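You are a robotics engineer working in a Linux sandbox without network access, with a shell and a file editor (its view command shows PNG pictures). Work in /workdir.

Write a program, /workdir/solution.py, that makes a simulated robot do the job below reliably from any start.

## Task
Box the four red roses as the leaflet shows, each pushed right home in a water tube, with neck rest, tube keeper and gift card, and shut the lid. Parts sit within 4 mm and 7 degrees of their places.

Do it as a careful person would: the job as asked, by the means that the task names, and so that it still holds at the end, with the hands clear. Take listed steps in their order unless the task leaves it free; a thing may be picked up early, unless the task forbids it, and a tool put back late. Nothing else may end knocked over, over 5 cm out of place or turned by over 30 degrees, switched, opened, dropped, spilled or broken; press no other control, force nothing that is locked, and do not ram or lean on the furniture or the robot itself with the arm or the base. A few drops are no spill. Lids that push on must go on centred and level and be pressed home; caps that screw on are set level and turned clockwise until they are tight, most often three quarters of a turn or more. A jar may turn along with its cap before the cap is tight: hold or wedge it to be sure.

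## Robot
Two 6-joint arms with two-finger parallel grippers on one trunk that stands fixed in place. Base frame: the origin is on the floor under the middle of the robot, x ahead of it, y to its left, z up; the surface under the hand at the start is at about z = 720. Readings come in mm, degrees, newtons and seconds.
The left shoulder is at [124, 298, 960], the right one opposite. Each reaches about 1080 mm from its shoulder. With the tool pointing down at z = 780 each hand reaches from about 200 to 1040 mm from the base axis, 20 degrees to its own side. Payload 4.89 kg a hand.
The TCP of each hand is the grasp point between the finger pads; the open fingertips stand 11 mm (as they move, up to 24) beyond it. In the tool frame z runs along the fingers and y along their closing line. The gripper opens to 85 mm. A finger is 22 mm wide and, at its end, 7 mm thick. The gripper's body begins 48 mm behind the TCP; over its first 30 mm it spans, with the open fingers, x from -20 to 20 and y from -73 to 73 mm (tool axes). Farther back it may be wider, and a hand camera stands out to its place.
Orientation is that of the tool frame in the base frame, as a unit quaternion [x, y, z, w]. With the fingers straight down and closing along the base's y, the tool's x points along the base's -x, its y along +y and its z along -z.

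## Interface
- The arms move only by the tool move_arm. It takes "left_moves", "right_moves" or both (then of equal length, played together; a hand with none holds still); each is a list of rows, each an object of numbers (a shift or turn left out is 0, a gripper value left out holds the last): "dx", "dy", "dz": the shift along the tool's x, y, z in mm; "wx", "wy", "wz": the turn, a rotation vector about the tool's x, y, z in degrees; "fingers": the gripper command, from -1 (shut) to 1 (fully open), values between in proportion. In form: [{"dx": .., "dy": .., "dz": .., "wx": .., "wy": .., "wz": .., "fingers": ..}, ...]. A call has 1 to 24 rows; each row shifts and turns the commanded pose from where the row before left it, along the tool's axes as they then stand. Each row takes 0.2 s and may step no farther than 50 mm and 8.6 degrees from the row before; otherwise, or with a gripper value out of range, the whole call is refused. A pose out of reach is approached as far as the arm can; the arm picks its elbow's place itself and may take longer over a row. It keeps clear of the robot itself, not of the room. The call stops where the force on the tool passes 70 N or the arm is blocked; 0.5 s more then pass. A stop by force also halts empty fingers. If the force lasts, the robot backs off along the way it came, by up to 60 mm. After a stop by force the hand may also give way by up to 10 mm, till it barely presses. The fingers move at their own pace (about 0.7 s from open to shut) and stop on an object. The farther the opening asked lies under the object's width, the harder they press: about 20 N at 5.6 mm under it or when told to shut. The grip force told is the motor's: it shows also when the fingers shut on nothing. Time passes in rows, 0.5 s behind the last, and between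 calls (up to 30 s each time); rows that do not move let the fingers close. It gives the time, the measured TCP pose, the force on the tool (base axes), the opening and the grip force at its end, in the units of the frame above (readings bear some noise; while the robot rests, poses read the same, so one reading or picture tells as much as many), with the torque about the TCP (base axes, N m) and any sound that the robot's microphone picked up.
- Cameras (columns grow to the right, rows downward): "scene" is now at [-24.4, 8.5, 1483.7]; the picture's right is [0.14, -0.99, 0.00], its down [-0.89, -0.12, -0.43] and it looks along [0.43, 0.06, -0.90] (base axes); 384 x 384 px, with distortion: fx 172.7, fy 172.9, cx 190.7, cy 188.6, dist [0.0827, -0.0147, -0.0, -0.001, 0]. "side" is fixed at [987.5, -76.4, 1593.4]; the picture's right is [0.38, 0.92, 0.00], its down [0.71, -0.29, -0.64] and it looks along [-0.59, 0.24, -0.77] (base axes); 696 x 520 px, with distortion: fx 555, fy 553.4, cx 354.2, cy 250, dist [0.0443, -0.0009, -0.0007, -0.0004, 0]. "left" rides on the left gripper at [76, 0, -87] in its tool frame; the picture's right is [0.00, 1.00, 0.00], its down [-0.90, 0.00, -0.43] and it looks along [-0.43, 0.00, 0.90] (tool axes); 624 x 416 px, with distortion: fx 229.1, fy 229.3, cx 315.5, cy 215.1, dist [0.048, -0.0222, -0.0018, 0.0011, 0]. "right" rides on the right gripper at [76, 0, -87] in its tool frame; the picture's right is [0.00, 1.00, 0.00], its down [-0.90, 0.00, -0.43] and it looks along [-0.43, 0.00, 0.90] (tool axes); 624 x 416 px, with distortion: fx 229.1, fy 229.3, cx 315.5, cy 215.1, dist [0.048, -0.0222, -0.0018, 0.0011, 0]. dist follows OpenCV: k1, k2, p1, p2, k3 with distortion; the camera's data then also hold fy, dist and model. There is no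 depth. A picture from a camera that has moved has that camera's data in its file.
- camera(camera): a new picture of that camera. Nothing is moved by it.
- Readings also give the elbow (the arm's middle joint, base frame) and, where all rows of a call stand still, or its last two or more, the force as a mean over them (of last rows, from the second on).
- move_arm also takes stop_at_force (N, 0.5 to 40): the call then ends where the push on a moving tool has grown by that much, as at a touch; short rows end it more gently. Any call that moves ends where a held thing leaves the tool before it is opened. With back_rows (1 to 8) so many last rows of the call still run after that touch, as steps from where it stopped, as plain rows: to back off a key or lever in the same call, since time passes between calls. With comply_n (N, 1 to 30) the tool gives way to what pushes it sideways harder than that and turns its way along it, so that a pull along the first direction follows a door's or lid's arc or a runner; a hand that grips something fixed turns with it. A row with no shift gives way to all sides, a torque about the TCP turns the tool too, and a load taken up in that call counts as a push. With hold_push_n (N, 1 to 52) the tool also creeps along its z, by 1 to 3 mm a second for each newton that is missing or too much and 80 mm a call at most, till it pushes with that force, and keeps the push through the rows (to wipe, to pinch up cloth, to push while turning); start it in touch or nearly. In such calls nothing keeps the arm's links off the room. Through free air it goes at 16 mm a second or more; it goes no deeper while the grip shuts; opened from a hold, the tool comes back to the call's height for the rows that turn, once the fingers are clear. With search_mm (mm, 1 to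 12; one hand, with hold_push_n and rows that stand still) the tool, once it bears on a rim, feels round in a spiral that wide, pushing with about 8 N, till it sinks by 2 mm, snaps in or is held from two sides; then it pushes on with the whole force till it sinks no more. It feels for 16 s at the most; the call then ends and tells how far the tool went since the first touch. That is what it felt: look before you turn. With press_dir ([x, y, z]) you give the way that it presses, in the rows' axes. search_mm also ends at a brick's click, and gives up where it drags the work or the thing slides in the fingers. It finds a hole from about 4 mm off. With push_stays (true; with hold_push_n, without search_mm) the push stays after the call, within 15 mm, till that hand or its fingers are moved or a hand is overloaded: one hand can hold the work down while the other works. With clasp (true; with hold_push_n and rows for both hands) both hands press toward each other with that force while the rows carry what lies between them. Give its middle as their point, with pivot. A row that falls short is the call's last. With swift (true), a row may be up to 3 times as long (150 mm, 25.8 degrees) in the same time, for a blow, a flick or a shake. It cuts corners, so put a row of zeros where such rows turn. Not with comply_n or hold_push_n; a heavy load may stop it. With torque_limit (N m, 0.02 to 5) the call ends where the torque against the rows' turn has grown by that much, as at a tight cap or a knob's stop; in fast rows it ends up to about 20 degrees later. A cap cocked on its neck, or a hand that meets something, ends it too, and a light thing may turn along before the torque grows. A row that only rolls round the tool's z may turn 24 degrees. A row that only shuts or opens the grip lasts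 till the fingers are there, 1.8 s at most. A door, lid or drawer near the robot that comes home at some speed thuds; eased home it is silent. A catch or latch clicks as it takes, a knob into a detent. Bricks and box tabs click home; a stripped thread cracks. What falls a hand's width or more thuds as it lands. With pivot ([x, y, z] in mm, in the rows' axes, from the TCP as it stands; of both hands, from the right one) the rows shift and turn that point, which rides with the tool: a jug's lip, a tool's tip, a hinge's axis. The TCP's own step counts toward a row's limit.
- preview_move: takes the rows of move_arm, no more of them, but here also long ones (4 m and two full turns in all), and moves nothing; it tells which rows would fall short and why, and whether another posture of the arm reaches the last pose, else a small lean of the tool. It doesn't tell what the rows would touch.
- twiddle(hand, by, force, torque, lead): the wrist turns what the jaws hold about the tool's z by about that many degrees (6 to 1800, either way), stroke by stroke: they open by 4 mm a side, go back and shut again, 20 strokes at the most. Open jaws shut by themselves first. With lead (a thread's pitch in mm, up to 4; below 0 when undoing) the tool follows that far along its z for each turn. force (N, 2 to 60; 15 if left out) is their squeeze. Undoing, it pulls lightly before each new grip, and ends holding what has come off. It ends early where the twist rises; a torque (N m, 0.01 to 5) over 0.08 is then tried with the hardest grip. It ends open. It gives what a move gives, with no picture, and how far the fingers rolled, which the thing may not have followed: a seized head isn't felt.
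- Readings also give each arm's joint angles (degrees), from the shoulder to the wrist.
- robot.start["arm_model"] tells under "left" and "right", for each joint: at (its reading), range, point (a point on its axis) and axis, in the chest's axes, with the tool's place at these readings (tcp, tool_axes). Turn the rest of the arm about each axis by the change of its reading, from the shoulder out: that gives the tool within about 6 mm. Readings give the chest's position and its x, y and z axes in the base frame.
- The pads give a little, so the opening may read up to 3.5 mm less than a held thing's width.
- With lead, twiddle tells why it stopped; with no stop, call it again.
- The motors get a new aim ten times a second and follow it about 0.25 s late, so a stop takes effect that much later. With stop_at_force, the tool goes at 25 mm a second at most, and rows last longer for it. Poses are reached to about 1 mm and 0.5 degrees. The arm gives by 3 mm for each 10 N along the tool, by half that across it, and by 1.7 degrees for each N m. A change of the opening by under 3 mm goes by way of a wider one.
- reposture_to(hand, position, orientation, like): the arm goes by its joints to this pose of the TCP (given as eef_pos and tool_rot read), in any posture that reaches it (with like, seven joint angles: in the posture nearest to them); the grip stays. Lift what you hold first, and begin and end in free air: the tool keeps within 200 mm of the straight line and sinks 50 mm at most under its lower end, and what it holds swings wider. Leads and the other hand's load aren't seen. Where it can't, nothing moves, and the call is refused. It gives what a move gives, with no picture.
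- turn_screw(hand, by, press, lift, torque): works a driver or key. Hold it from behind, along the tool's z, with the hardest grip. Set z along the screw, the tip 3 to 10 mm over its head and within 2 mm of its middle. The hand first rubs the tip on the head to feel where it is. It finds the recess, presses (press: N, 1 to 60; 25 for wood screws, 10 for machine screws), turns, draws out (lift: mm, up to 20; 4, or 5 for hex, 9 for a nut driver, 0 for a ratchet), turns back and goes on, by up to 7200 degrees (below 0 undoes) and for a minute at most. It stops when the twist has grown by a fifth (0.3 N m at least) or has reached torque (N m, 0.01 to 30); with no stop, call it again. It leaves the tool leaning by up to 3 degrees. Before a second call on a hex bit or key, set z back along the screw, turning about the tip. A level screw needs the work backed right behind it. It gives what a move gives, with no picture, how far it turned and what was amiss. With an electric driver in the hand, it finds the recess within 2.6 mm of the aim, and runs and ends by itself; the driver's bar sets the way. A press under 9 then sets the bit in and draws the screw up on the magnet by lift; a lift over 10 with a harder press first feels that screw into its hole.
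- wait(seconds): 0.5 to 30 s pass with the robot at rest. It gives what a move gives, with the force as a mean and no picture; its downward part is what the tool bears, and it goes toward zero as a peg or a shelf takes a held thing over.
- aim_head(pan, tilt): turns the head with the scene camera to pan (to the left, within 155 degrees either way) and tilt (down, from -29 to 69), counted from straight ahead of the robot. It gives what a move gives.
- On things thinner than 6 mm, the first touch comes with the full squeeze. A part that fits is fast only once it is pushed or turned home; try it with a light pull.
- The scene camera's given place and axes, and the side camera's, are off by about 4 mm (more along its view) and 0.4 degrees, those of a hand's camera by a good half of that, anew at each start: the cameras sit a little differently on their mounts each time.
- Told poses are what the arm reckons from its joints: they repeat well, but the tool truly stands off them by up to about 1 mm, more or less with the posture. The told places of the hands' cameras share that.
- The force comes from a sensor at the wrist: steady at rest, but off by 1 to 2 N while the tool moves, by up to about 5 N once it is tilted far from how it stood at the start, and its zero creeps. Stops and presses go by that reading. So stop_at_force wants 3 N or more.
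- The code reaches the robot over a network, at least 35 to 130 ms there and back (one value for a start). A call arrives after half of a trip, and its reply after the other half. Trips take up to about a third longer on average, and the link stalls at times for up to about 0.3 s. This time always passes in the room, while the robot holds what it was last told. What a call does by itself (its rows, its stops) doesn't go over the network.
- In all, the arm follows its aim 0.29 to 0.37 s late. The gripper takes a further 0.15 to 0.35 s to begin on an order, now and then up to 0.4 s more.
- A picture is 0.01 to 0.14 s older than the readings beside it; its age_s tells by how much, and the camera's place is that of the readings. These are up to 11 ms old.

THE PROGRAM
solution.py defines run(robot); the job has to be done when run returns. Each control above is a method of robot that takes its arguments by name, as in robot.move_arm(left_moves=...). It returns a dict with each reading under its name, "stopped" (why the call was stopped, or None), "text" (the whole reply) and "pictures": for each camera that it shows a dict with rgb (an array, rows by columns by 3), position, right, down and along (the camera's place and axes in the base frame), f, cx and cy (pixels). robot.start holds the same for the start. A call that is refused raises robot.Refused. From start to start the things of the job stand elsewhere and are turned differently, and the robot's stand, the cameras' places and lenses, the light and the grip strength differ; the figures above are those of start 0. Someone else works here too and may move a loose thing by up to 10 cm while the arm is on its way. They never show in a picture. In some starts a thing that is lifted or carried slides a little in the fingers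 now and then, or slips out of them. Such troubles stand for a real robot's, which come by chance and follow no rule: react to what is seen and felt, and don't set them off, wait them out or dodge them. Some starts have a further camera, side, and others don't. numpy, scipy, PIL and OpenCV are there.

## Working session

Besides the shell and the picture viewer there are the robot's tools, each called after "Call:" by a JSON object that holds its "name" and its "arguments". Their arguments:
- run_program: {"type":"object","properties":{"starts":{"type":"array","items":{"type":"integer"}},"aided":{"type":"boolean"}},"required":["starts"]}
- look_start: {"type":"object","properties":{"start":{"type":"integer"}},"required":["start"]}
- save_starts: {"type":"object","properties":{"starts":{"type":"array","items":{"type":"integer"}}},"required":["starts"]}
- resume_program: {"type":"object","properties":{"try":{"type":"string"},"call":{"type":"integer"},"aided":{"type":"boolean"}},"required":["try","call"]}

Start 0 reads:
clock: 0.0
left_eef_pos: [566.6, 534.3, 1065.4]
left_tool_rot: [0.0, 1.0, -0.001, 0.0]
left_force: [0.0, 0.0, 0.0]
left_moment: [0.0, 0.0, 0.0]
left_finger_gap: 85.1
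left_grasp_force: 0.1
left_joint angles: [-27.7, 2.4, 0.0, 98.9, 101.3, 90.0, -27.6]
left_elbow: [79.1, 422.0, 1385.1]
right_eef_pos: [652.7, -282.0, 963.9]
right_tool_rot: [-0.001, 1.0, 0.0, 0.0]
right_force: [0.0, 0.0, 0.0]
right_moment: [0.0, 0.0, 0.0]
right_finger_gap: 85.1
right_grasp_force: 0.0
right_joint angles: [0.4, 18.4, 0.0, 95.2, 113.6, 90.0, 0.3]
right_elbow: [194.2, -411.8, 1362.9]
chest position: [-0.1, -0.2, 960.1]
chest axes: [[1.0, 0.0, 0.0], [0.0, 1.0, 0.0], [0.0, 0.0, 1.0]]
head pan, tilt: [7.9, 64.2]
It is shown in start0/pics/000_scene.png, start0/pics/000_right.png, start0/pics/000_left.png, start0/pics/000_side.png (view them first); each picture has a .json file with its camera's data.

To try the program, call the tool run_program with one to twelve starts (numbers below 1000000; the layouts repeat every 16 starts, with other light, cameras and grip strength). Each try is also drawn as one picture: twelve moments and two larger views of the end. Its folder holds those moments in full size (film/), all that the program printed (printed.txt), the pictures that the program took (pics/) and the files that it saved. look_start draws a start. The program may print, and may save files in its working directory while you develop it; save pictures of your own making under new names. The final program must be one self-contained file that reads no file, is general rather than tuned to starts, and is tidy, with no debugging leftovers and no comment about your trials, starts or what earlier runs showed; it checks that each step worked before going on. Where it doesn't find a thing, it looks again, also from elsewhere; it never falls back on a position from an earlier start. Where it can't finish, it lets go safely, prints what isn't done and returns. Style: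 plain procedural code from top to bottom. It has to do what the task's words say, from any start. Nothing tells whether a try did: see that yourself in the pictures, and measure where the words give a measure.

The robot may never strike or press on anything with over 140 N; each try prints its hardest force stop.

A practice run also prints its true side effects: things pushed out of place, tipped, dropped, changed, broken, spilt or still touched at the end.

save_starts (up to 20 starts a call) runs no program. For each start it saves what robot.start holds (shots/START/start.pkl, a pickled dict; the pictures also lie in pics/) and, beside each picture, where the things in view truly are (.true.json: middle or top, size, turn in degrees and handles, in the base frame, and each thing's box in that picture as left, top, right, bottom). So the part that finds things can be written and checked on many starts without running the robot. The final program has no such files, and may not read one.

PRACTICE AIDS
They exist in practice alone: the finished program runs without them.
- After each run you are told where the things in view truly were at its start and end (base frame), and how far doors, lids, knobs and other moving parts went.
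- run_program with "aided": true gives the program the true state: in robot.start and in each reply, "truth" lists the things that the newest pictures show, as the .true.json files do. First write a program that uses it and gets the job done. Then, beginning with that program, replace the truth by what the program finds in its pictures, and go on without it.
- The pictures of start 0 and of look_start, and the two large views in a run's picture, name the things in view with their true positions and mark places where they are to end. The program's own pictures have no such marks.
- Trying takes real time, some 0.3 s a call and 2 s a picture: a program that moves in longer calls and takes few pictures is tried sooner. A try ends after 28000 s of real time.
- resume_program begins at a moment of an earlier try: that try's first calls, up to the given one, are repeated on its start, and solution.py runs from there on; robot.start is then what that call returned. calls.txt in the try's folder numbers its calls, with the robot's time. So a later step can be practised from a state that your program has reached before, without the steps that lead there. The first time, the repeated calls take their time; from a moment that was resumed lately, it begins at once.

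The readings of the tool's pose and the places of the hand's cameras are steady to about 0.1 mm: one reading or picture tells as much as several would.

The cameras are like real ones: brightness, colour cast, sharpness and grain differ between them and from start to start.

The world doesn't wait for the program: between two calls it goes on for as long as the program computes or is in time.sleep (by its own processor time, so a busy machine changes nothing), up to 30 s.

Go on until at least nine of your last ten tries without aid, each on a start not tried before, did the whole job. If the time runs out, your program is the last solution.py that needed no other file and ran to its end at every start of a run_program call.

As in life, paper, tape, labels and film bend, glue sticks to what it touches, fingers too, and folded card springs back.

```bash
cd /workdir; ls -laR . | head -50; cat start0/pics/*.json | head -150
```

```text
.:
total 16
drwxr-xr-x  4 agent agent 4096 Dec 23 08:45 .
drwxr-xr-x 22 root  root  4096 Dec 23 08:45 ..
drwxr-xr-x  2 agent agent 4096 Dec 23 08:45 pics
drwxr-xr-x  3 agent agent 4096 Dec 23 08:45 start0

./pics:
total 8
drwxr-xr-x 2 agent agent 4096 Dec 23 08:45 .
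drwxr-xr-x 4 agent agent 4096 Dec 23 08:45 ..

./start0:
total 12
drwxr-xr-x 3 agent agent 4096 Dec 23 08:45 .
drwxr-xr-x 4 agent agent 4096 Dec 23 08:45 ..
drwxr-xr-x 2 agent agent 4096 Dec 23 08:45 pics

./start0/pics:
total 1400
drwxr-xr-x 2 agent agent   4096 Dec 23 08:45 .
drwxr-xr-x 3 agent agent   4096 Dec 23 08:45 ..
-rw-r--r-- 1 agent agent    271 Jan  1  1970 000_left.json
-rw-r--r-- 1 agent agent 368928 Jan  1  1970 000_left.png
-rw-r--r-- 1 agent agent    271 Jan  1  1970 000_right.json
-rw-r--r-- 1 agent agent 313515 Jan  1  1970 000_right.png
-rw-r--r-- 1 agent agent    269 Jan  1  1970 000_scene.json
-rw-r--r-- 1 agent agent 218705 Jan  1  1970 000_scene.png
-rw-r--r-- 1 agent agent    274 Jan  1  1970 000_side.json
-rw-r--r-- 1 agent agent 499391 Jan  1  1970 000_side.png
{"position": [490.7, 534.1, 1151.6], "right": [-0.0004, 1.0, -0.0008], "down": [0.903, 0.0008, 0.4298], "along": [0.4298, -0.0006, -0.903], "f": 229.1, "cx": 315.5, "cy": 215.1, "fy": 229.3, "dist": [0.048, -0.0222, -0.0018, 0.0011, 0], "model": "radial", "age_s": 0.121}{"position": [577.1, -281.4, 1050.7], "right": [-0.0017, 1.0, 0.001], "down": [0.9027, 0.0011, 0.4305], "along": [0.4305, 0.0016, -0.9027], "f": 229.1, "cx": 315.5, "cy": 215.1, "fy": 229.3, "dist": [0.048, -0.0222, -0.0018, 0.0011, 0], "model": "radial", "age_s": 0.104}{"position": [-24.4, 8.5, 1483.7], "right": [0.1366, -0.9906, 0.0], "down": [-0.8921, -0.123, -0.4349], "along": [0.4308, 0.0594, -0.9005], "f": 172.7, "cx": 190.7, "cy": 188.6, "fy": 172.9, "dist": [0.0827, -0.0147, -0.0, -0.001, 0], "model": "radial", "age_s": 0.094}{"position": [987.5, -76.4, 1593.4], "right": [0.3821, 0.9241, 0.0], "down": [0.7108, -0.2939, -0.6391], "along": [-0.5906, 0.2442, -0.7691], "f": 555.0, "cx": 354.2, "cy": 250.0, "fy": 553.4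, "dist": [0.0443, -0.0009, -0.0007, -0.0004, 0], "model": "radial", "age_s": 0.11}
```

View /workdir/start0/pics/000_scene.png

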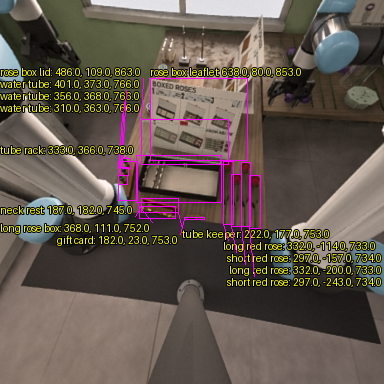

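View /workdir/start0/pics/000_right.png

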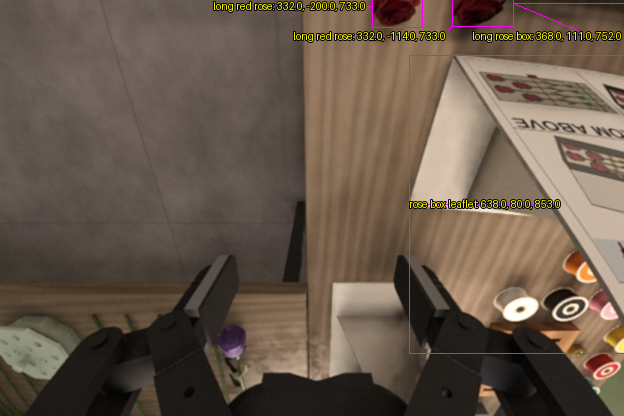

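View /workdir/start0/pics/000_left.png

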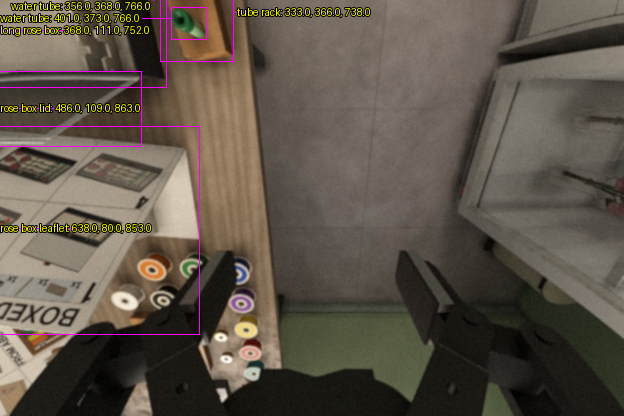

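View /workdir/start0/pics/000_side.png

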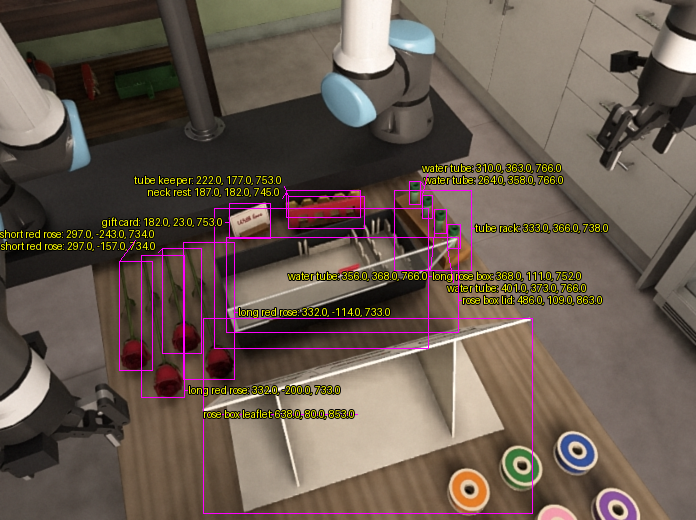

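Call:
{"name": "save_starts", "arguments": {"starts": [0,1,2,3,4,5,6,7,8,9,10,11,12,13,14,15]}}

```text
shots/0: start.pkl, pics/000_scene.true.json, pics/000_right.true.json, pics/000_left.true.json, pics/000_side.true.json
shots/1: start.pkl, pics/000_scene.true.json, pics/000_right.true.json, pics/000_left.true.json, pics/000_side.true.json
shots/2: start.pkl, pics/000_scene.true.json, pics/000_right.true.json, pics/000_left.true.json, pics/000_side.true.json
shots/3: start.pkl, pics/000_scene.true.json, pics/000_right.true.json, pics/000_left.true.json, pics/000_side.true.json
shots/4: start.pkl, pics/000_scene.true.json, pics/000_right.true.json, pics/000_left.true.json, pics/000_side.true.json
shots/5: start.pkl, pics/000_scene.true.json, pics/000_right.true.json, pics/000_left.true.json, pics/000_side.true.json
shots/6: start.pkl, pics/000_scene.true.json, pics/000_right.true.json, pics/000_left.true.json, pics/000_side.true.json
shots/7: start.pkl, pics/000_scene.true.json, pics/000_right.true.json, pics/000_left.true.json, pics/000_side.true.json
shots/8: start.pkl, pics/000_scene.true.json, pics/000_right.true.json, pics/000_left.true.json, pics/000_side.true.json
shots/9: start.pkl, pics/000_scene.true.json, pics/000_right.true.json, pics/000_left.true.json, pics/000_side.true.json
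shots/10: start.pkl, pics/000_scene.true.json, pics/000_right.true.json, pics/000_left.true.json, pics/000_side.true.json
shots/11: start.pkl, pics/000_scene.true.json, pics/000_right.true.json, pics/000_left.true.json, pics/000_side.true.json
shots/12: start.pkl, pics/000_scene.true.json, pics/000_right.true.json, pics/000_left.true.json, pics/000_side.true.json
shots/13: start.pkl, pics/000_scene.true.json, pics/000_right.true.json, pics/000_left.true.json, pics/000_side.true.json
shots/14: start.pkl, pics/000_scene.true.json, pics/000_right.true.json, pics/000_left.true.json, pics/000_side.true.json
shots/15: start.pkl, pics/000_scene.true.json, pics/000_right.true.json, pics/000_left.true.json, pics/000_side.true.json
```

```bash
cd /workdir; nproc; free -g; python3 -c "import cv2,scipy,numpy,sys;print(sys.version,cv2.__version__,scipy.__version__,numpy.__version__)"; pip list 2>/dev/null | head -60
```

```text
2
               total        used        free      shared  buff/cache   available
Mem:               3           0           3           0           0           3
Swap:              0           0           0
3.13.15 (main, Aug  5 2026, 12:25:43) [GCC 15.3.0] 4.12.0 1.16.1 2.3.5
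```

```bash
cd /workdir; ls shots/0 shots/0/pics; cat shots/0/pics/000_scene.true.json; echo; python3 -c "
import pickle
d=pickle.load(open('shots/0/start.pkl','rb'))
for k,v in d.items():
    if k=='pictures':
        for c,p in v.items(): print(c,{a:(b if a!='rgb' else b.shape) for a,b in p.items()})
    else: print(k,repr(v))
"
```

```text
shots/0:
pics
start.pkl

shots/0/pics:
000_left.json
000_left.png
000_left.true.json
000_right.json
000_right.png
000_right.true.json
000_scene.json
000_scene.png
000_scene.true.json
000_side.json
000_side.png
000_side.true.json
{"time_s": 0.0, "things": [{"name": "long rose box", "centre": [368.0, 111.0, 752.0], "size": [366.0, 168.0, 64.0], "yaw": -91.0, "tilt": 0, "foot_top_z": [720.0, 784.0], "box": [136, 155, 221, 202]}, {"name": "neck rest", "centre": [187.0, 182.0, 745.0], "size": [160.0, 6.0, 38.0], "yaw": -99.0, "tilt": 0, "foot_top_z": [726.0, 764.0], "box": [139, 206, 175, 218]}, {"name": "tube keeper", "centre": [222.0, 177.0, 753.0], "size": [160.0, 6.0, 54.0], "yaw": -99.0, "tilt": 0, "foot_top_z": [726.0, 780.0], "box": [141, 198, 178, 212]}, {"name": "gift card", "centre": [182.0, 23.0, 753.0], "size": [80.0, 2.0, 54.0], "yaw": -81.0, "tilt": 9, "foot_top_z": [726.0, 780.0], "box": [184, 217, 204, 219]}, {"name": "water tube", "centre": [264.0, 358.0, 766.0], "size": [21.0, 21.0, 77.0], "yaw": -83.0, "tilt": 0, "foot_top_z": [728.0, 805.0]}, {"name": "water tube", "centre": [310.0, 363.0, 766.0], "size": [21.0, 21.0, 77.0], "yaw": -83.0, "tilt": 0, "foot_top_z": [728.0, 805.0], "box": [118, 175, 127, 184]}, {"name": "water tube", "centre": [356.0, 368.0, 766.0], "size": [21.0, 21.0, 77.0], "yaw": -83.0, "tilt": 0, "foot_top_z": [728.0, 805.0], "box": [120, 167, 128, 175]}, {"name": "water tube", "centre": [401.0, 373.0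, 766.0], "size": [21.0, 21.0, 77.0], "yaw": -83.0, "tilt": 0, "foot_top_z": [728.0, 805.0], "box": [122, 158, 130, 168]}, {"name": "long red rose", "centre": [332.0, -114.0, 733.0], "size": [46.0, 46.0, 334.0], "yaw": 0.0, "tilt": 86, "foot_top_z": [700.0, 767.0], "box": [223, 161, 233, 224]}, {"name": "short red rose", "centre": [297.0, -157.0, 734.0], "size": [46.0, 46.0, 264.0], "yaw": 0.0, "tilt": 85, "foot_top_z": [700.0, 767.0], "box": [231, 174, 241, 226]}, {"name": "long red rose", "centre": [332.0, -200.0, 733.0], "size": [46.0, 46.0, 334.0], "yaw": 0.0, "tilt": 86, "foot_top_z": [700.0, 767.0], "box": [241, 162, 250, 226]}, {"name": "short red rose", "centre": [297.0, -243.0, 734.0], "size": [46.0, 46.0, 264.0], "yaw": 0.0, "tilt": 85, "foot_top_z": [700.0, 767.0], "box": [249, 175, 260, 228]}, {"name": "rose box leaflet", "centre": [638.0, 80.0, 853.0], "size": [420.0, 193.0, 265.0], "yaw": -95.0, "tilt": 0, "foot_top_z": [720.0, 985.0], "box": [150, 78, 247, 160]}, {"name": "rose box lid", "centre": [486.0, 109.0, 863.0], "handles": [[520.0, 108.0, 947.0]], "moves": "turns", "axis": [0.02, 1.0, 0.0], "pivot": [452.0, 109.0, 784.0], "now": 112.0, "shut_open": [0.0, 112.0], "box": [141, 119, 228, 164]}, {"name": "tube rack", "centre": [333.0, 366.0, 738.0], "size": [60.0, 190.0, 36.0], "yaw": -83.0, "tilt": 0, "foot_top_z": [720.0, 756.0], "box": [118, 161, 137, 200]}]}
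stopped None
text 'clock: 0.0\nleft_eef_pos: [566.6, 534.3, 1065.4]\nleft_tool_rot: [0.0, 1.0, -0.001, 0.0]\nleft_force: [0.0, 0.0, 0.0]\nleft_moment: [0.0, 0.0, 0.0]\nleft_finger_gap: 85.1\nleft_grasp_force: 0.1\nleft_joint angles: [-27.7, 2.4, 0.0, 98.9, 101.3, 90.0, -27.6]\nleft_elbow: [79.1, 422.0, 1385.1]\nright_eef_pos: [652.7, -282.0, 963.9]\nright_tool_rot: [-0.001, 1.0, 0.0, 0.0]\nright_force: [0.0, 0.0, 0.0]\nright_moment: [0.0, 0.0, 0.0]\nright_finger_gap: 85.1\nright_grasp_force: 0.0\nright_joint angles: [0.4, 18.4, 0.0, 95.2, 113.6, 90.0, 0.3]\nright_elbow: [194.2, -411.8, 1362.9]\nchest position: [-0.1, -0.2, 960.1]\nchest axes: [[1.0, 0.0, 0.0], [0.0, 1.0, 0.0], [0.0, 0.0, 1.0]]\nhead pan, tilt: [7.9, 64.2]'
clock 0.0
left_eef_pos [566.6, 534.3, 1065.4]
left_tool_rot [0.0, 1.0, -0.001, 0.0]
left_force [0.0, 0.0, 0.0]
left_moment [0.0, 0.0, 0.0]
left_finger_gap 85.1
left_grasp_force 0.1
left_joint angles [-27.7, 2.4, 0.0, 98.9, 101.3, 90.0, -27.6]
left_elbow [79.1, 422.0, 1385.1]
right_eef_pos [652.7, -282.0, 963.9]
right_tool_rot [-0.001, 1.0, 0.0, 0.0]
right_force [0.0, 0.0, 0.0]
right_moment [0.0, 0.0, 0.0]
right_finger_gap 85.1
right_grasp_force 0.0
right_joint angles [0.4, 18.4, 0.0, 95.2, 113.6, 90.0, 0.3]
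right_elbow [194.2, -411.8, 1362.9]
chest position [-0.1, -0.2, 960.1]
chest axes [[1.0, 0.0, 0.0], [0.0, 1.0, 0.0], [0.0, 0.0, 1.0]]
head pan, tilt [7.9, 64.2]
scene {'position': array([ -24.4,    8.5, 1483.7]), 'right': array([ 0.1366, -0.9906,  0.    ]), 'down': array([-0.8921, -0.123 , -0.4349]), 'along': array([ 0.4308,  0.0594, -0.9005]), 'f': 172.7, 'cx': 190.7, 'cy': 188.6, 'fy': 172.9, 'dist': array([ 0.0827, -0.0147, -0.    , -0.001 ,  0.    ]), 'model': 'radial', 'age_s': 0.094, 'rgb': (384, 384, 3)}
right {'position': array([ 577.1, -281.4, 1050.7]), 'right': array([-0.0017,  1.    ,  0.001 ]), 'down': array([0.9027, 0.0011, 0.4305]), 'along': array([ 0.4305,  0.0016, -0.9027]), 'f': 229.1, 'cx': 315.5, 'cy': 215.1, 'fy': 229.3, 'dist': array([ 0.048 , -0.0222, -0.0018,  0.0011,  0.    ]), 'model': 'radial', 'age_s': 0.104, 'rgb': (416, 624, 3)}
left {'position': array([ 490.7,  534.1, 1151.6]), 'right': array([-4.e-04,  1.e+00, -8.e-04]), 'down': array([9.030e-01, 8.000e-04, 4.298e-01]), 'along': array([ 4.298e-01, -6.000e-04, -9.030e-01]), 'f': 229.1, 'cx': 315.5, 'cy': 215.1, 'fy': 229.3, 'dist': array([ 0.048 , -0.0222, -0.0018,  0.0011,  0.    ]), 'model': 'radial', 'age_s': 0.121, 'rgb': (416, 624, 3)}
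side {'position': array([ 987.5,  -76.4, 1593.4]), 'right': array([0.3821, 0.9241, 0.    ]), 'down': array([ 0.7108, -0.2939, -0.6391]), 'along': array([-0.5906,  0.2442, -0.7691]), 'f': 555.0, 'cx': 354.2, 'cy': 250.0, 'fy': 553.4, 'dist': array([ 0.0443, -0.0009, -0.0007, -0.0004,  0.    ]), 'model': 'radial', 'age_s': 0.11, 'rgb': (520, 696, 3)}
arm_model {'left': {'at': [-27.68, 2.4, 0.0, 98.94, 101.26, 89.96, -27.63], 'range': [[-170.0, 170.0], [-95.0, 112.0], [0.0, 0.0], [2.0, 164.0], [-66.0, 273.0], [-170.0, 170.0], [-175.0, 175.0]], 'point': [[60.0, 420.0, 0.0], [124.1, 297.8, 0.0], [124.1, 297.8, 0.0], [79.0, 422.1, 424.6], [419.4, 600.6, 347.6], [478.4, 488.1, 347.6], [566.9, 534.4, 247.4]], 'axis': [[0.0, 0.0, -1.0], [-0.4645, 0.8856, 0.0], [0.0, 0.0, 0.0], [-0.4645, 0.8856, 0.0], [0.4645, -0.8856, 0.0], [0.8856, 0.4645, -0.0013], [0.0009, 0.0012, 1.0]], 'slides': [False, False, False, False, False, False, False], 'tcp': [566.7, 534.3, 105.4], 'tool_axes': [[-1.0, -0.0007, 0.0009], [-0.0007, 1.0, -0.0012], [-0.0009, -0.0012, -1.0]]}, 'right': {'at': [0.38, 18.44, 0.0, 95.18, 113.62, 89.98, 0.27], 'range': [[-170.0, 170.0], [-95.0, 112.0], [0.0, 0.0], [2.0, 164.0], [-66.0, 273.0], [-170.0, 170.0], [-175.0, 175.0]], 'point': [[60.0, -420.0, 0.0], [59.1, -282.0, 0.0], [59.1, -282.0, 0.0], [194.4, -412.1, 403.2], [553.5, -409.7, 246.1], [552.7, -282.7, 246.1], [652.7, -282.1, 146.1]], 'axis': [[0.0, 0.0, 1.0], [-0.0066, 1.0, 0.0], [0.0, 0.0, 0.0], [-0.0066, 1.0, 0.0], [0.0066, -1.0, 0.0], [-1.0, -0.0066, -0.0001], [0.0001, 0.0003, -1.0]], 'slides': [False, False, False, False, False, False, False], 'tcp': [652.7, -282.0, 4.1], 'tool_axes': [[-1.0, -0.0019, -0.0001], [-0.0019, 1.0, 0.0003], [0.0001, 0.0003, -1.0]]}}
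```

```bash
cd /workdir; cat > summ.py <<'E'
import json,glob,pickle,sys
import numpy as np
for s in range(16):
    d=pickle.load(open(f'shots/{s}/start.pkl','rb'))
    T={}
    for f in glob.glob(f'shots/{s}/pics/*.true.json'):
        for t in json.load(open(f))['things']:
            T[(t['name'],tuple(t['centre']))]=t
    print('==',s,d['left_eef_pos'],d['right_eef_pos'],d['head pan, tilt'],d['chest position'],{c:p['rgb'].shape[:2] for c,p in d['pictures'].items()}, round(d['pictures']['left']['f']))
    o=[]
    for k in sorted(T):
        t=T[k]
        o.append(f"{t['name'].replace(' red rose','').replace('rose box','')[-9:]} {[int(x) for x in t['centre']]} {t.get('yaw')}")
    print('; '.join(o))
E
python3 summ.py
```

```text
== 0 [566.6, 534.3, 1065.4] [652.7, -282.0, 963.9] [7.9, 64.2] [-0.1, -0.2, 960.1] {'scene': (384, 384), 'right': (416, 624), 'left': (416, 624), 'side': (520, 696)} 229
gift card [182, 23, 753] -81.0; long [332, -200, 733] 0.0; long [332, -114, 733] 0.0; long  [368, 111, 752] -91.0; neck rest [187, 182, 745] -99.0;  leaflet [638, 80, 853] -95.0;  lid [486, 109, 863] None; short [297, -243, 734] 0.0; short [297, -157, 734] 0.0; be keeper [222, 177, 753] -99.0; tube rack [333, 366, 738] -83.0; ater tube [264, 358, 766] -83.0; ater tube [310, 363, 766] -83.0; ater tube [356, 368, 766] -83.0; ater tube [401, 373, 766] -83.0
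== 1 [543.7, 136.2, 975.8] [514.8, -351.8, 980.7] [-13.8, 68.7] [0.2, 0.0, 959.9] {'scene': (384, 384), 'right': (416, 624), 'left': (416, 624), 'side': (520, 696)} 229
gift card [225, -107, 753] -112.0; long [332, -350, 733] 0.0; long [332, -264, 733] 0.0; long  [374, -19, 752] -91.0; neck rest [205, 29, 745] -78.0;  leaflet [627, -139, 853] -88.0;  lid [491, -21, 863] None; atin reel [818, 115, 733] -180.0; short [297, -393, 734] 0.0; short [297, -307, 734] 0.0; be keeper [240, 37, 753] -78.0; tube rack [326, 219, 738] -85.0; ater tube [257, 213, 766] -85.0; ater tube [303, 217, 766] -85.0; ater tube [349, 221, 766] -85.0; ater tube [395, 225, 766] -85.0Traceback (most recent call last):
  File "/workdir/summ.py", line 9, in <module>
    print('==',s,d['left_eef_pos'],d['right_eef_pos'],d['head pan, tilt'],d['chest position'],{c:p['rgb'].shape[:2] for c,p in d['pictures'].items()}, round(d['pictures']['left']['f']))
                                                      ~^^^^^^^^^^^^^^^^^^
KeyError: 'head pan, tilt'
```

```bash
cd /workdir; python3 -c "
import cv2,numpy as np
ims=[cv2.imread(f'shots/{s}/pics/000_scene.png') for s in range(16)]
ims=[cv2.resize(i,(384,384)) for i in ims]
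cv2.imwrite('pics/m_scene.png',np.vstack([np.hstack(ims[i*4:i*4+4]) for i in range(4)]))
"
```

```text
(no output)
```

View /workdir/pics/m_scene.png

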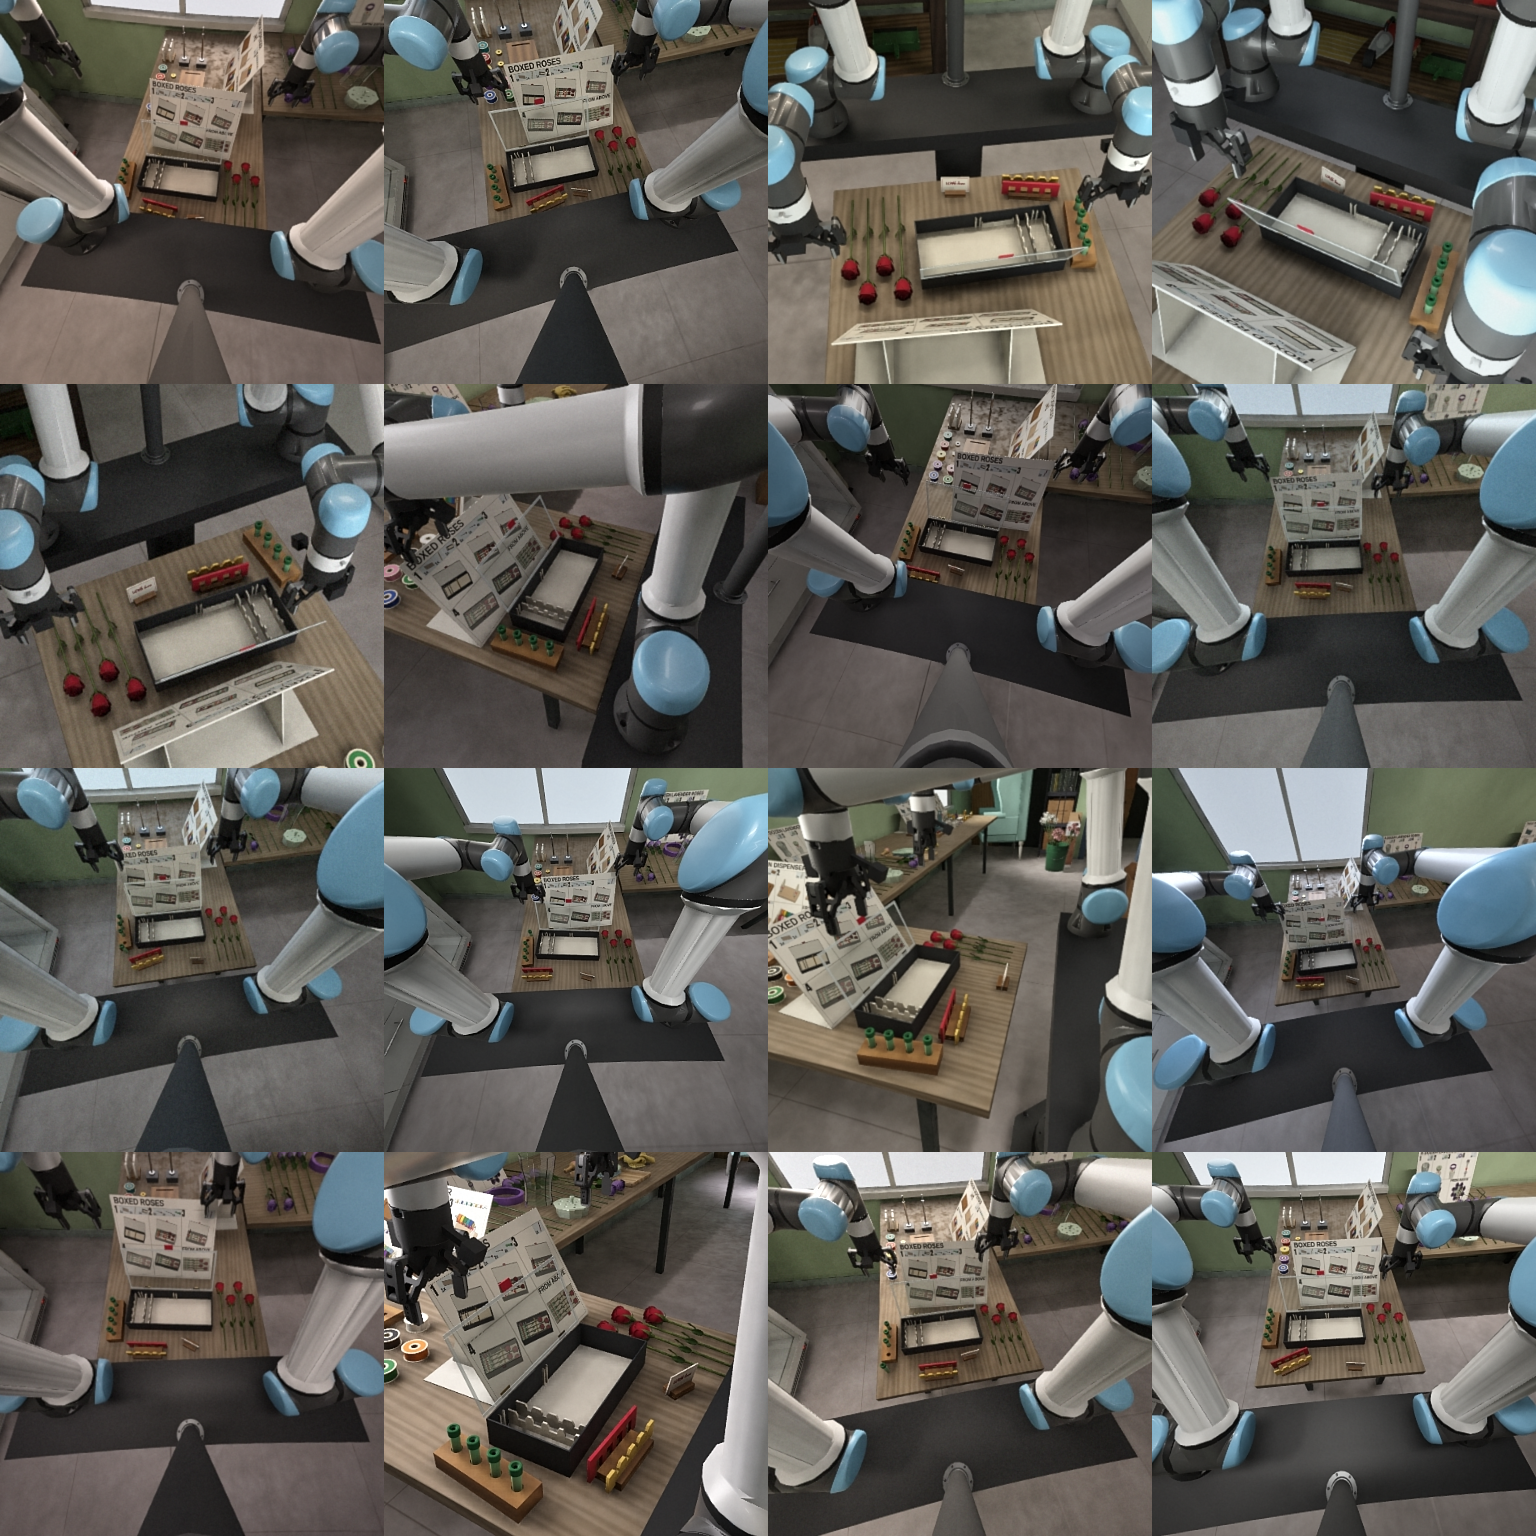

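```bash
cd /workdir; sed -i "s/d\['head pan, tilt'\]/d.get('head pan, tilt')/" summ.py; python3 summ.py
```

```text
== 0 [566.6, 534.3, 1065.4] [652.7, -282.0, 963.9] [7.9, 64.2] [-0.1, -0.2, 960.1] {'scene': (384, 384), 'right': (416, 624), 'left': (416, 624), 'side': (520, 696)} 229
gift card [182, 23, 753] -81.0; long [332, -200, 733] 0.0; long [332, -114, 733] 0.0; long  [368, 111, 752] -91.0; neck rest [187, 182, 745] -99.0;  leaflet [638, 80, 853] -95.0;  lid [486, 109, 863] None; short [297, -243, 734] 0.0; short [297, -157, 734] 0.0; be keeper [222, 177, 753] -99.0; tube rack [333, 366, 738] -83.0; ater tube [264, 358, 766] -83.0; ater tube [310, 363, 766] -83.0; ater tube [356, 368, 766] -83.0; ater tube [401, 373, 766] -83.0
== 1 [543.7, 136.2, 975.8] [514.8, -351.8, 980.7] [-13.8, 68.7] [0.2, 0.0, 959.9] {'scene': (384, 384), 'right': (416, 624), 'left': (416, 624), 'side': (520, 696)} 229
gift card [225, -107, 753] -112.0; long [332, -350, 733] 0.0; long [332, -264, 733] 0.0; long  [374, -19, 752] -91.0; neck rest [205, 29, 745] -78.0;  leaflet [627, -139, 853] -88.0;  lid [491, -21, 863] None; atin reel [818, 115, 733] -180.0; short [297, -393, 734] 0.0; short [297, -307, 734] 0.0; be keeper [240, 37, 753] -78.0; tube rack [326, 219, 738] -85.0; ater tube [257, 213, 766] -85.0; ater tube [303, 217, 766] -85.0; ater tube [349, 221, 766] -85.0; ater tube [395, 225, 766] -85.0
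== 2 [599.6, 256.0, 986.3] [694.7, -365.6, 1058.7] None [-0.2, -0.0, 959.9] {'scene': (384, 384), 'right': (416, 624), 'left': (416, 624), 'side': (520, 696)} 229
gift card [318, -49, 753] -96.0; long [482, -300, 733] 0.0; long [482, -214, 733] 0.0; long  [528, 11, 752] -88.0; neck rest [324, 166, 745] -101.0;  leaflet [793, -121, 853] -92.0;  lid [646, 15, 863] None; short [446, -343, 734] 0.0; short [447, -257, 734] 0.0; ted block [341, 163, 729] -101.0; be keeper [359, 159, 753] -101.0; tube rack [511, 260, 738] -98.0; ater tube [443, 270, 766] -98.0; ater tube [488, 264, 766] -98.0; ater tube [534, 257, 766] -98.0; ater tube [580, 251, 766] -98.0
== 3 [699.3, 400.2, 994.9] [551.9, -98.3, 1048.8] None [0.0, 0.1, 960.1] {'scene': (384, 384), 'right': (416, 624), 'left': (416, 624), 'side': (520, 696)} 229
gift card [258, -34, 753] -102.0; long [382, -250, 733] 0.0; long [382, -164, 733] 0.0; long  [394, 71, 752] -89.0; neck rest [220, 155, 745] -81.0;  leaflet [715, 11, 853] -89.0;  lid [512, 72, 863] None; atin reel [868, 215, 733] 180.0; atin reel [880, 305, 733] 180.0; short [347, -293, 734] 0.0; short [347, -207, 734] 0.0; be keeper [256, 161, 753] -81.0; ater tube [349, 307, 766] -85.0; ater tube [395, 312, 766] -85.0; ater tube [441, 316, 766] -85.0; ater tube [486, 320, 766] -85.0
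== 4 [643.3, 66.2, 988.5] [507.1, -438.0, 1017.2] None [0.1, 0.1, 959.9] {'scene': (384, 384), 'right': (416, 624), 'left': (416, 624), 'side': (520, 696)} 229
gift card [326, -205, 753] -85.0; long [432, -400, 733] 0.0; long [432, -314, 733] 0.0; long  [516, -84, 752] -93.0; neck rest [337, 3, 745] -94.0;  leaflet [732, -185, 853] -90.0;  lid [634, -90, 863] None; atin reel [918, -25, 733] -180.0; atin reel [918, 65, 733] -180.0; short [397, -443, 734] 0.0; short [397, -357, 734] 0.0; be keeper [373, 0, 753] -94.0; ater tube [287, 156, 766] -85.0; ater tube [333, 160, 766] -85.0; ater tube [379, 165, 766] -85.0; ater tube [425, 169, 766] -85.0
== 5 [584.1, 361.8, 1059.9] [668.6, -168.1, 1021.8] None [-0.2, 0.0, 960.1] {'scene': (384, 384), 'right': (416, 624), 'left': (416, 624), 'side': (520, 696)} 229
gift card [241, -31, 753] -97.0; long [382, -200, 733] 0.0; long [382, -114, 733] 0.0; long  [401, 111, 752] -90.0; neck rest [235, 224, 745] -87.0;  leaflet [616, 180, 853] -91.0;  lid [518, 112, 863] None; atin reel [880, 355, 733] 180.0; short [347, -243, 734] 0.0; short [347, -157, 734] 0.0; be keeper [271, 225, 753] -87.0; tube rack [397, 355, 738] -88.0; ater tube [328, 352, 766] -88.0; ater tube [374, 354, 766] -88.0; ater tube [420, 355, 766] -88.0; ater tube [466, 357, 766] -88.0
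== 6 [494.4, 392.9, 974.6] [652.8, -281.8, 974.1] [12.5, 68.8] [0.0, -0.2, 959.8] {'scene': (384, 384), 'right': (416, 624), 'left': (416, 624), 'side': (520, 696)} 229
gift card [266, 88, 753] -98.0; long [332, -200, 733] 0.0; long [332, -114, 733] 0.0; long  [413, 109, 752] -91.0; neck rest [183, 238, 745] -91.0;  leaflet [659, -21, 853] -87.0;  lid [530, 107, 863] None; short [297, -243, 734] 0.0; short [297, -157, 734] 0.0; ted block [201, 237, 729] -91.0; be keeper [219, 237, 753] -91.0; tube rack [360, 352, 738] -87.0; ater tube [291, 348, 766] -87.0; ater tube [337, 350, 766] -87.0; ater tube [383, 353, 766] -87.0; ater tube [429, 356, 766] -87.0
== 7 [725.2, 335.0, 991.6] [620.0, -227.8, 977.3] [-3.3, 61.8] [0.3, 0.1, 959.9] {'scene': (384, 384), 'right': (416, 624), 'left': (416, 624), 'side': (520, 696)} 229
gift card [303, -31, 753] -105.0; long [382, -250, 733] 0.0; long [382, -164, 733] 0.0; long  [461, 58, 752] -90.0; neck rest [273, 115, 745] -95.0;  leaflet [706, 70, 853] -86.0;  lid [578, 59, 863] None; atin reel [868, 215, 733] 180.0; atin reel [880, 305, 733] 180.0; short [347, -293, 734] 0.0; short [347, -207, 734] 0.0; be keeper [308, 112, 753] -95.0; ater tube [361, 304, 766] -85.0; ater tube [407, 307, 766] -85.0; ater tube [453, 311, 766] -85.0; ater tube [499, 314, 766] -85.0
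== 8 [610.6, 221.0, 1033.6] [594.8, -245.2, 1034.8] [-8.0, 65.5] [0.1, 0.0, 960.0] {'scene': (384, 384), 'right': (416, 624), 'left': (416, 624), 'side': (520, 696)} 229
gift card [287, -98, 753] -96.0; long [432, -300, 733] 0.0; long [432, -214, 733] 0.0; long  [486, 22, 752] -91.0; neck rest [309, 150, 745] -76.0;  leaflet [735, 25, 853] -88.0;  lid [603, 19, 863] None; short [396, -343, 734] 0.0; short [397, -257, 734] 0.0; ted block [326, 154, 729] -76.0; be keeper [343, 159, 753] -76.0; tube rack [502, 271, 738] -84.0; ater tube [394, 264, 758] -133.0; ater tube [479, 269, 766] -84.0; ater tube [525, 274, 766] -84.0; ater tube [570, 278, 766] -84.0
== 9 [567.1, 189.5, 974.7] [711.2, -299.1, 1005.4] [-2.5, 62.3] [-0.2, -0.0, 960.0] {'scene': (384, 384), 'right': (416, 624), 'left': (416, 624), 'side': (520, 696)} 229
gift card [246, -77, 753] -108.0; long [382, -300, 733] 0.0; long [382, -214, 733] 0.0; long  [446, 21, 752] -94.0; neck rest [252, 192, 745] -91.0;  leaflet [697, -58, 853] -87.0;  lid [563, 12, 863] None; short [346, -343, 734] 0.0; short [347, -257, 734] 0.0; ted block [270, 192, 729] -91.0; be keeper [288, 192, 753] -91.0; tube rack [420, 263, 738] -85.0; ater tube [351, 257, 766] -85.0; ater tube [397, 261, 766] -85.0; ater tube [443, 265, 766] -85.0; ater tube [528, 250, 758] -158.0
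== 10 [584.0, 241.6, 1068.0] [635.3, -282.0, 1049.0] None [0.0, -0.0, 960.1] {'scene': (384, 384), 'right': (416, 624), 'left': (416, 624), 'side': (520, 696)} 229
gift card [314, -95, 753] -87.0; long [482, -300, 733] 0.0; long [482, -214, 733] 0.0; long  [571, 23, 752] -92.0; neck rest [394, 115, 745] -84.0;  leaflet [796, 10, 853] -96.0;  lid [688, 18, 863] None; short [446, -343, 734] 0.0; short [447, -257, 734] 0.0; ted block [411, 117, 729] -84.0; be keeper [429, 119, 753] -84.0; tube rack [499, 266, 738] -83.0; ater tube [431, 257, 766] -83.0; ater tube [477, 263, 766] -83.0; ater tube [522, 268, 766] -83.0; ater tube [568, 274, 766] -83.0
== 11 [665.6, 281.3, 977.3] [607.9, -214.2, 1025.3] [-8.7, 54.3] [-0.0, -0.0, 960.0] {'scene': (384, 384), 'right': (416, 624), 'left': (416, 624), 'side': (520, 696)} 229
rd holder [342, -118, 728] -117.0; gift card [339, -116, 753] -117.0; long [482, -300, 733] 0.0; long [482, -214, 733] 0.0; long  [510, 18, 752] -90.0; neck rest [337, 132, 745] -96.0;  leaflet [754, 73, 853] -86.0;  lid [627, 18, 863] None; short [446, -343, 734] 0.0; short [447, -257, 734] 0.0; be keeper [373, 128, 753] -96.0; tube rack [495, 260, 738] -94.0; ater tube [426, 265, 766] -94.0; ater tube [472, 262, 766] -94.0; ater tube [518, 259, 766] -94.0; ater tube [563, 255, 766] -94.0
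== 12 [530.7, 307.9, 1051.9] [664.5, -137.4, 993.1] [-2.0, 68.8] [0.1, 0.1, 959.8] {'scene': (384, 384), 'right': (416, 624), 'left': (416, 624), 'side': (520, 696)} 229
gift card [243, -12, 753] -122.0; long [382, -250, 733] 0.0; long [382, -164, 733] 0.0; long  [405, 67, 752] -94.0; neck rest [208, 168, 745] -94.0;  leaflet [705, 74, 853] -95.0;  lid [522, 59, 863] None; atin reel [868, 125, 733] 180.0; short [347, -293, 734] 0.0; short [347, -207, 734] 0.0; be keeper [243, 165, 753] -94.0; tube rack [368, 308, 738] -89.0; ater tube [299, 307, 766] -89.0; ater tube [345, 308, 766] -89.0; ater tube [391, 309, 766] -89.0; ater tube [437, 309, 766] -89.0
== 13 [530.3, 181.9, 1017.8] [529.0, -299.4, 1054.1] None [0.0, -0.0, 960.1] {'scene': (384, 384), 'right': (416, 624), 'left': (416, 624), 'side': (520, 696)} 229
gift card [246, -168, 753] -112.0; long [332, -350, 733] 0.0; long [332, -264, 733] 0.0; long  [421, -31, 752] -87.0; neck rest [251, 66, 745] -93.0;  leaflet [652, -132, 853] -86.0;  lid [538, -24, 863] None; short [297, -393, 734] 0.0; short [297, -307, 734] 0.0; ted block [269, 65, 729] -93.0; be keeper [287, 64, 753] -93.0; tube rack [441, 223, 738] -95.0; ater tube [372, 229, 766] -95.0; ater tube [418, 225, 766] -95.0; ater tube [464, 221, 766] -95.0; ater tube [510, 217, 766] -95.0
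== 14 [604.1, 167.5, 1014.3] [577.6, -257.9, 1044.0] [-10.7, 59.0] [-0.1, -0.1, 960.0] {'scene': (384, 384), 'right': (416, 624), 'left': (416, 624), 'side': (520, 696)} 229
rd holder [338, -130, 728] -83.0; gift card [335, -131, 753] -83.0; long [432, -350, 733] 0.0; long [432, -264, 733] 0.0; long  [477, -23, 752] -91.0; neck rest [266, 17, 745] -94.0;  leaflet [748, -93, 853] -95.0;  lid [595, -25, 863] None; short [396, -393, 734] 0.0; short [397, -307, 734] 0.0; be keeper [302, 15, 753] -94.0; tube rack [465, 219, 738] -92.0; ater tube [330, 232, 758] 166.0; ater tube [442, 219, 766] -92.0; ater tube [488, 218, 766] -92.0; ater tube [533, 217, 766] -92.0
== 15 [726.8, 265.0, 975.4] [568.3, -272.2, 988.4] [-5.2, 58.1] [-0.0, -0.0, 959.9] {'scene': (384, 384), 'right': (416, 624), 'left': (416, 624), 'side': (520, 696)} 229
gift card [312, -94, 753] -97.0; long [482, -300, 733] 0.0; long [482, -214, 733] 0.0; long  [514, 27, 752] -91.0; neck rest [337, 168, 745] -68.0;  leaflet [783, -60, 853] -90.0;  lid [632, 25, 863] None; atin reel [980, 255, 733] 180.0; short [446, -343, 734] 0.0; short [447, -257, 734] 0.0; be keeper [371, 181, 753] -68.0; tube rack [536, 279, 738] -91.0; ater tube [467, 280, 766] -91.0; ater tube [513, 279, 766] -91.0; ater tube [559, 278, 766] -91.0; ater tube [605, 278, 766] -91.0
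```

```bash
mkdir -p /workdir/dev; cd /workdir; cat > dev/base.py <<'E'
import numpy as np, cv2, pickle
from scipy.spatial.transform import Rotation as Rot
DOWN = np.array([[-1.,0,0],[0,1,0],[0,0,-1]])
CAM = np.array([76.,0,-87])
S = {}
def rot(axis, deg):
    return Rot.from_rotvec(np.radians(deg)*np.array(axis,float)).as_matrix()
def RZ(d): return rot([0,0,1],d)
def RY(d): return rot([0,1,0],d)
def RX(d): return rot([1,0,0],d)
def pose(h):
    r=S['r']
    return np.array(r[h+'_eef_pos'],float), Rot.from_quat(r[h+'_tool_rot']).as_matrix()
def rows_to(p0,R0,p1,R1,step=45,turn=8,n=None):
    rv=Rot.from_matrix(R0.T@R1).as_rotvec(degrees=True)
    if n is None: n=max(1,int(np.ceil(max(np.linalg.norm(p1-p0)/step,np.linalg.norm(rv)/turn))))
    out=[];R=R0
    for i in range(n):
        d=R.T@(p1-p0)/n
        out.append(dict(dx=d[0],dy=d[1],dz=d[2],wx=rv[0]/n,wy=rv[1]/n,wz=rv[2]/n))
        R=R@Rot.from_rotvec(rv/n,degrees=True).as_matrix()
    return [{k:float(v) for k,v in r.items()} for r in out]
def go(h,p,R=None,step=45,fingers=None,**kw):
    p0,R0=pose(h)
    R=R0 if R is None else R
    p=np.array(p,float)
    rows=rows_to(p0,R0,p,R,step)
    if fingers is not None: rows[0]['fingers']=fingers
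    for i in range(0,len(rows),24):
        S['r']=S['robot'].move_arm(**{h+'_moves':rows[i:i+24]},**kw)
        if S['r']['stopped']: break
    q,Q=pose(h)
    print(h,'go',np.round(p,1),'err',np.round(q-p,1),round(np.degrees(Rot.from_matrix(Q.T@R).magnitude()),2),S['r']['stopped'],S['r'][h+'_force'],S['r'][h+'_joint angles'],S['r']['clock'])
    return S['r']
def grip(h,gap):
    S['r']=S['robot'].move_arm(**{h+'_moves':[{'fingers':float(np.clip(gap/42.5-1,-1,1))}]})
    print(h,'grip',gap,S['r'][h+'_finger_gap'],S['r'][h+'_grasp_force'],S['r'][h+'_force'])
def snap(cam,name=None):
    r=S['robot'].camera(camera=cam)
    p=r['pictures'][cam]
    if name:
        pickle.dump(dict(pic=p,truth=r.get('truth'),r={k:v for k,v in S['r'].items() if k not in('pictures',)}),open(name+'.pkl','wb'))
    return p
def look(h,c,R,name):
    go(h,np.array(c)-R@CAM,R)
    return snap(h,name)
E
cat > dev/e1.py <<'E'
def run(robot):
    S['robot']=robot;S['r']=robot.start
    print(robot.start['truth'])
    go('left',[400,450,1100]);go('right',[400,-300,1100])
    look('left',[420,100,1060],RY(-25)@DOWN,'a1')
    print(S['r']['text'], S['r']['pictures'].keys())
    look('left',[450,190,1030],RY(-35)@DOWN,'a2')
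    look('left',[450,0,1030],RY(-35)@DOWN,'a3')
    look('left',[400,190,930],RY(-40)@DOWN,'a4')
    look('left',[400,80,930],RY(-40)@DOWN,'a5')
    look('left',[400,-20,930],RY(-40)@DOWN,'a6')
    look('left',[300,110,1020],DOWN,'a7')
    look('left',[290,220,920],DOWN,'a8')
    look('left',[290,20,920],DOWN,'a9')
    look('left',[290,360,940],DOWN,'a10')
    look('right',[270,-180,960],DOWN,'a11')
E
cat dev/base.py dev/e1.py > solution.py
```

```text
(no output)
```

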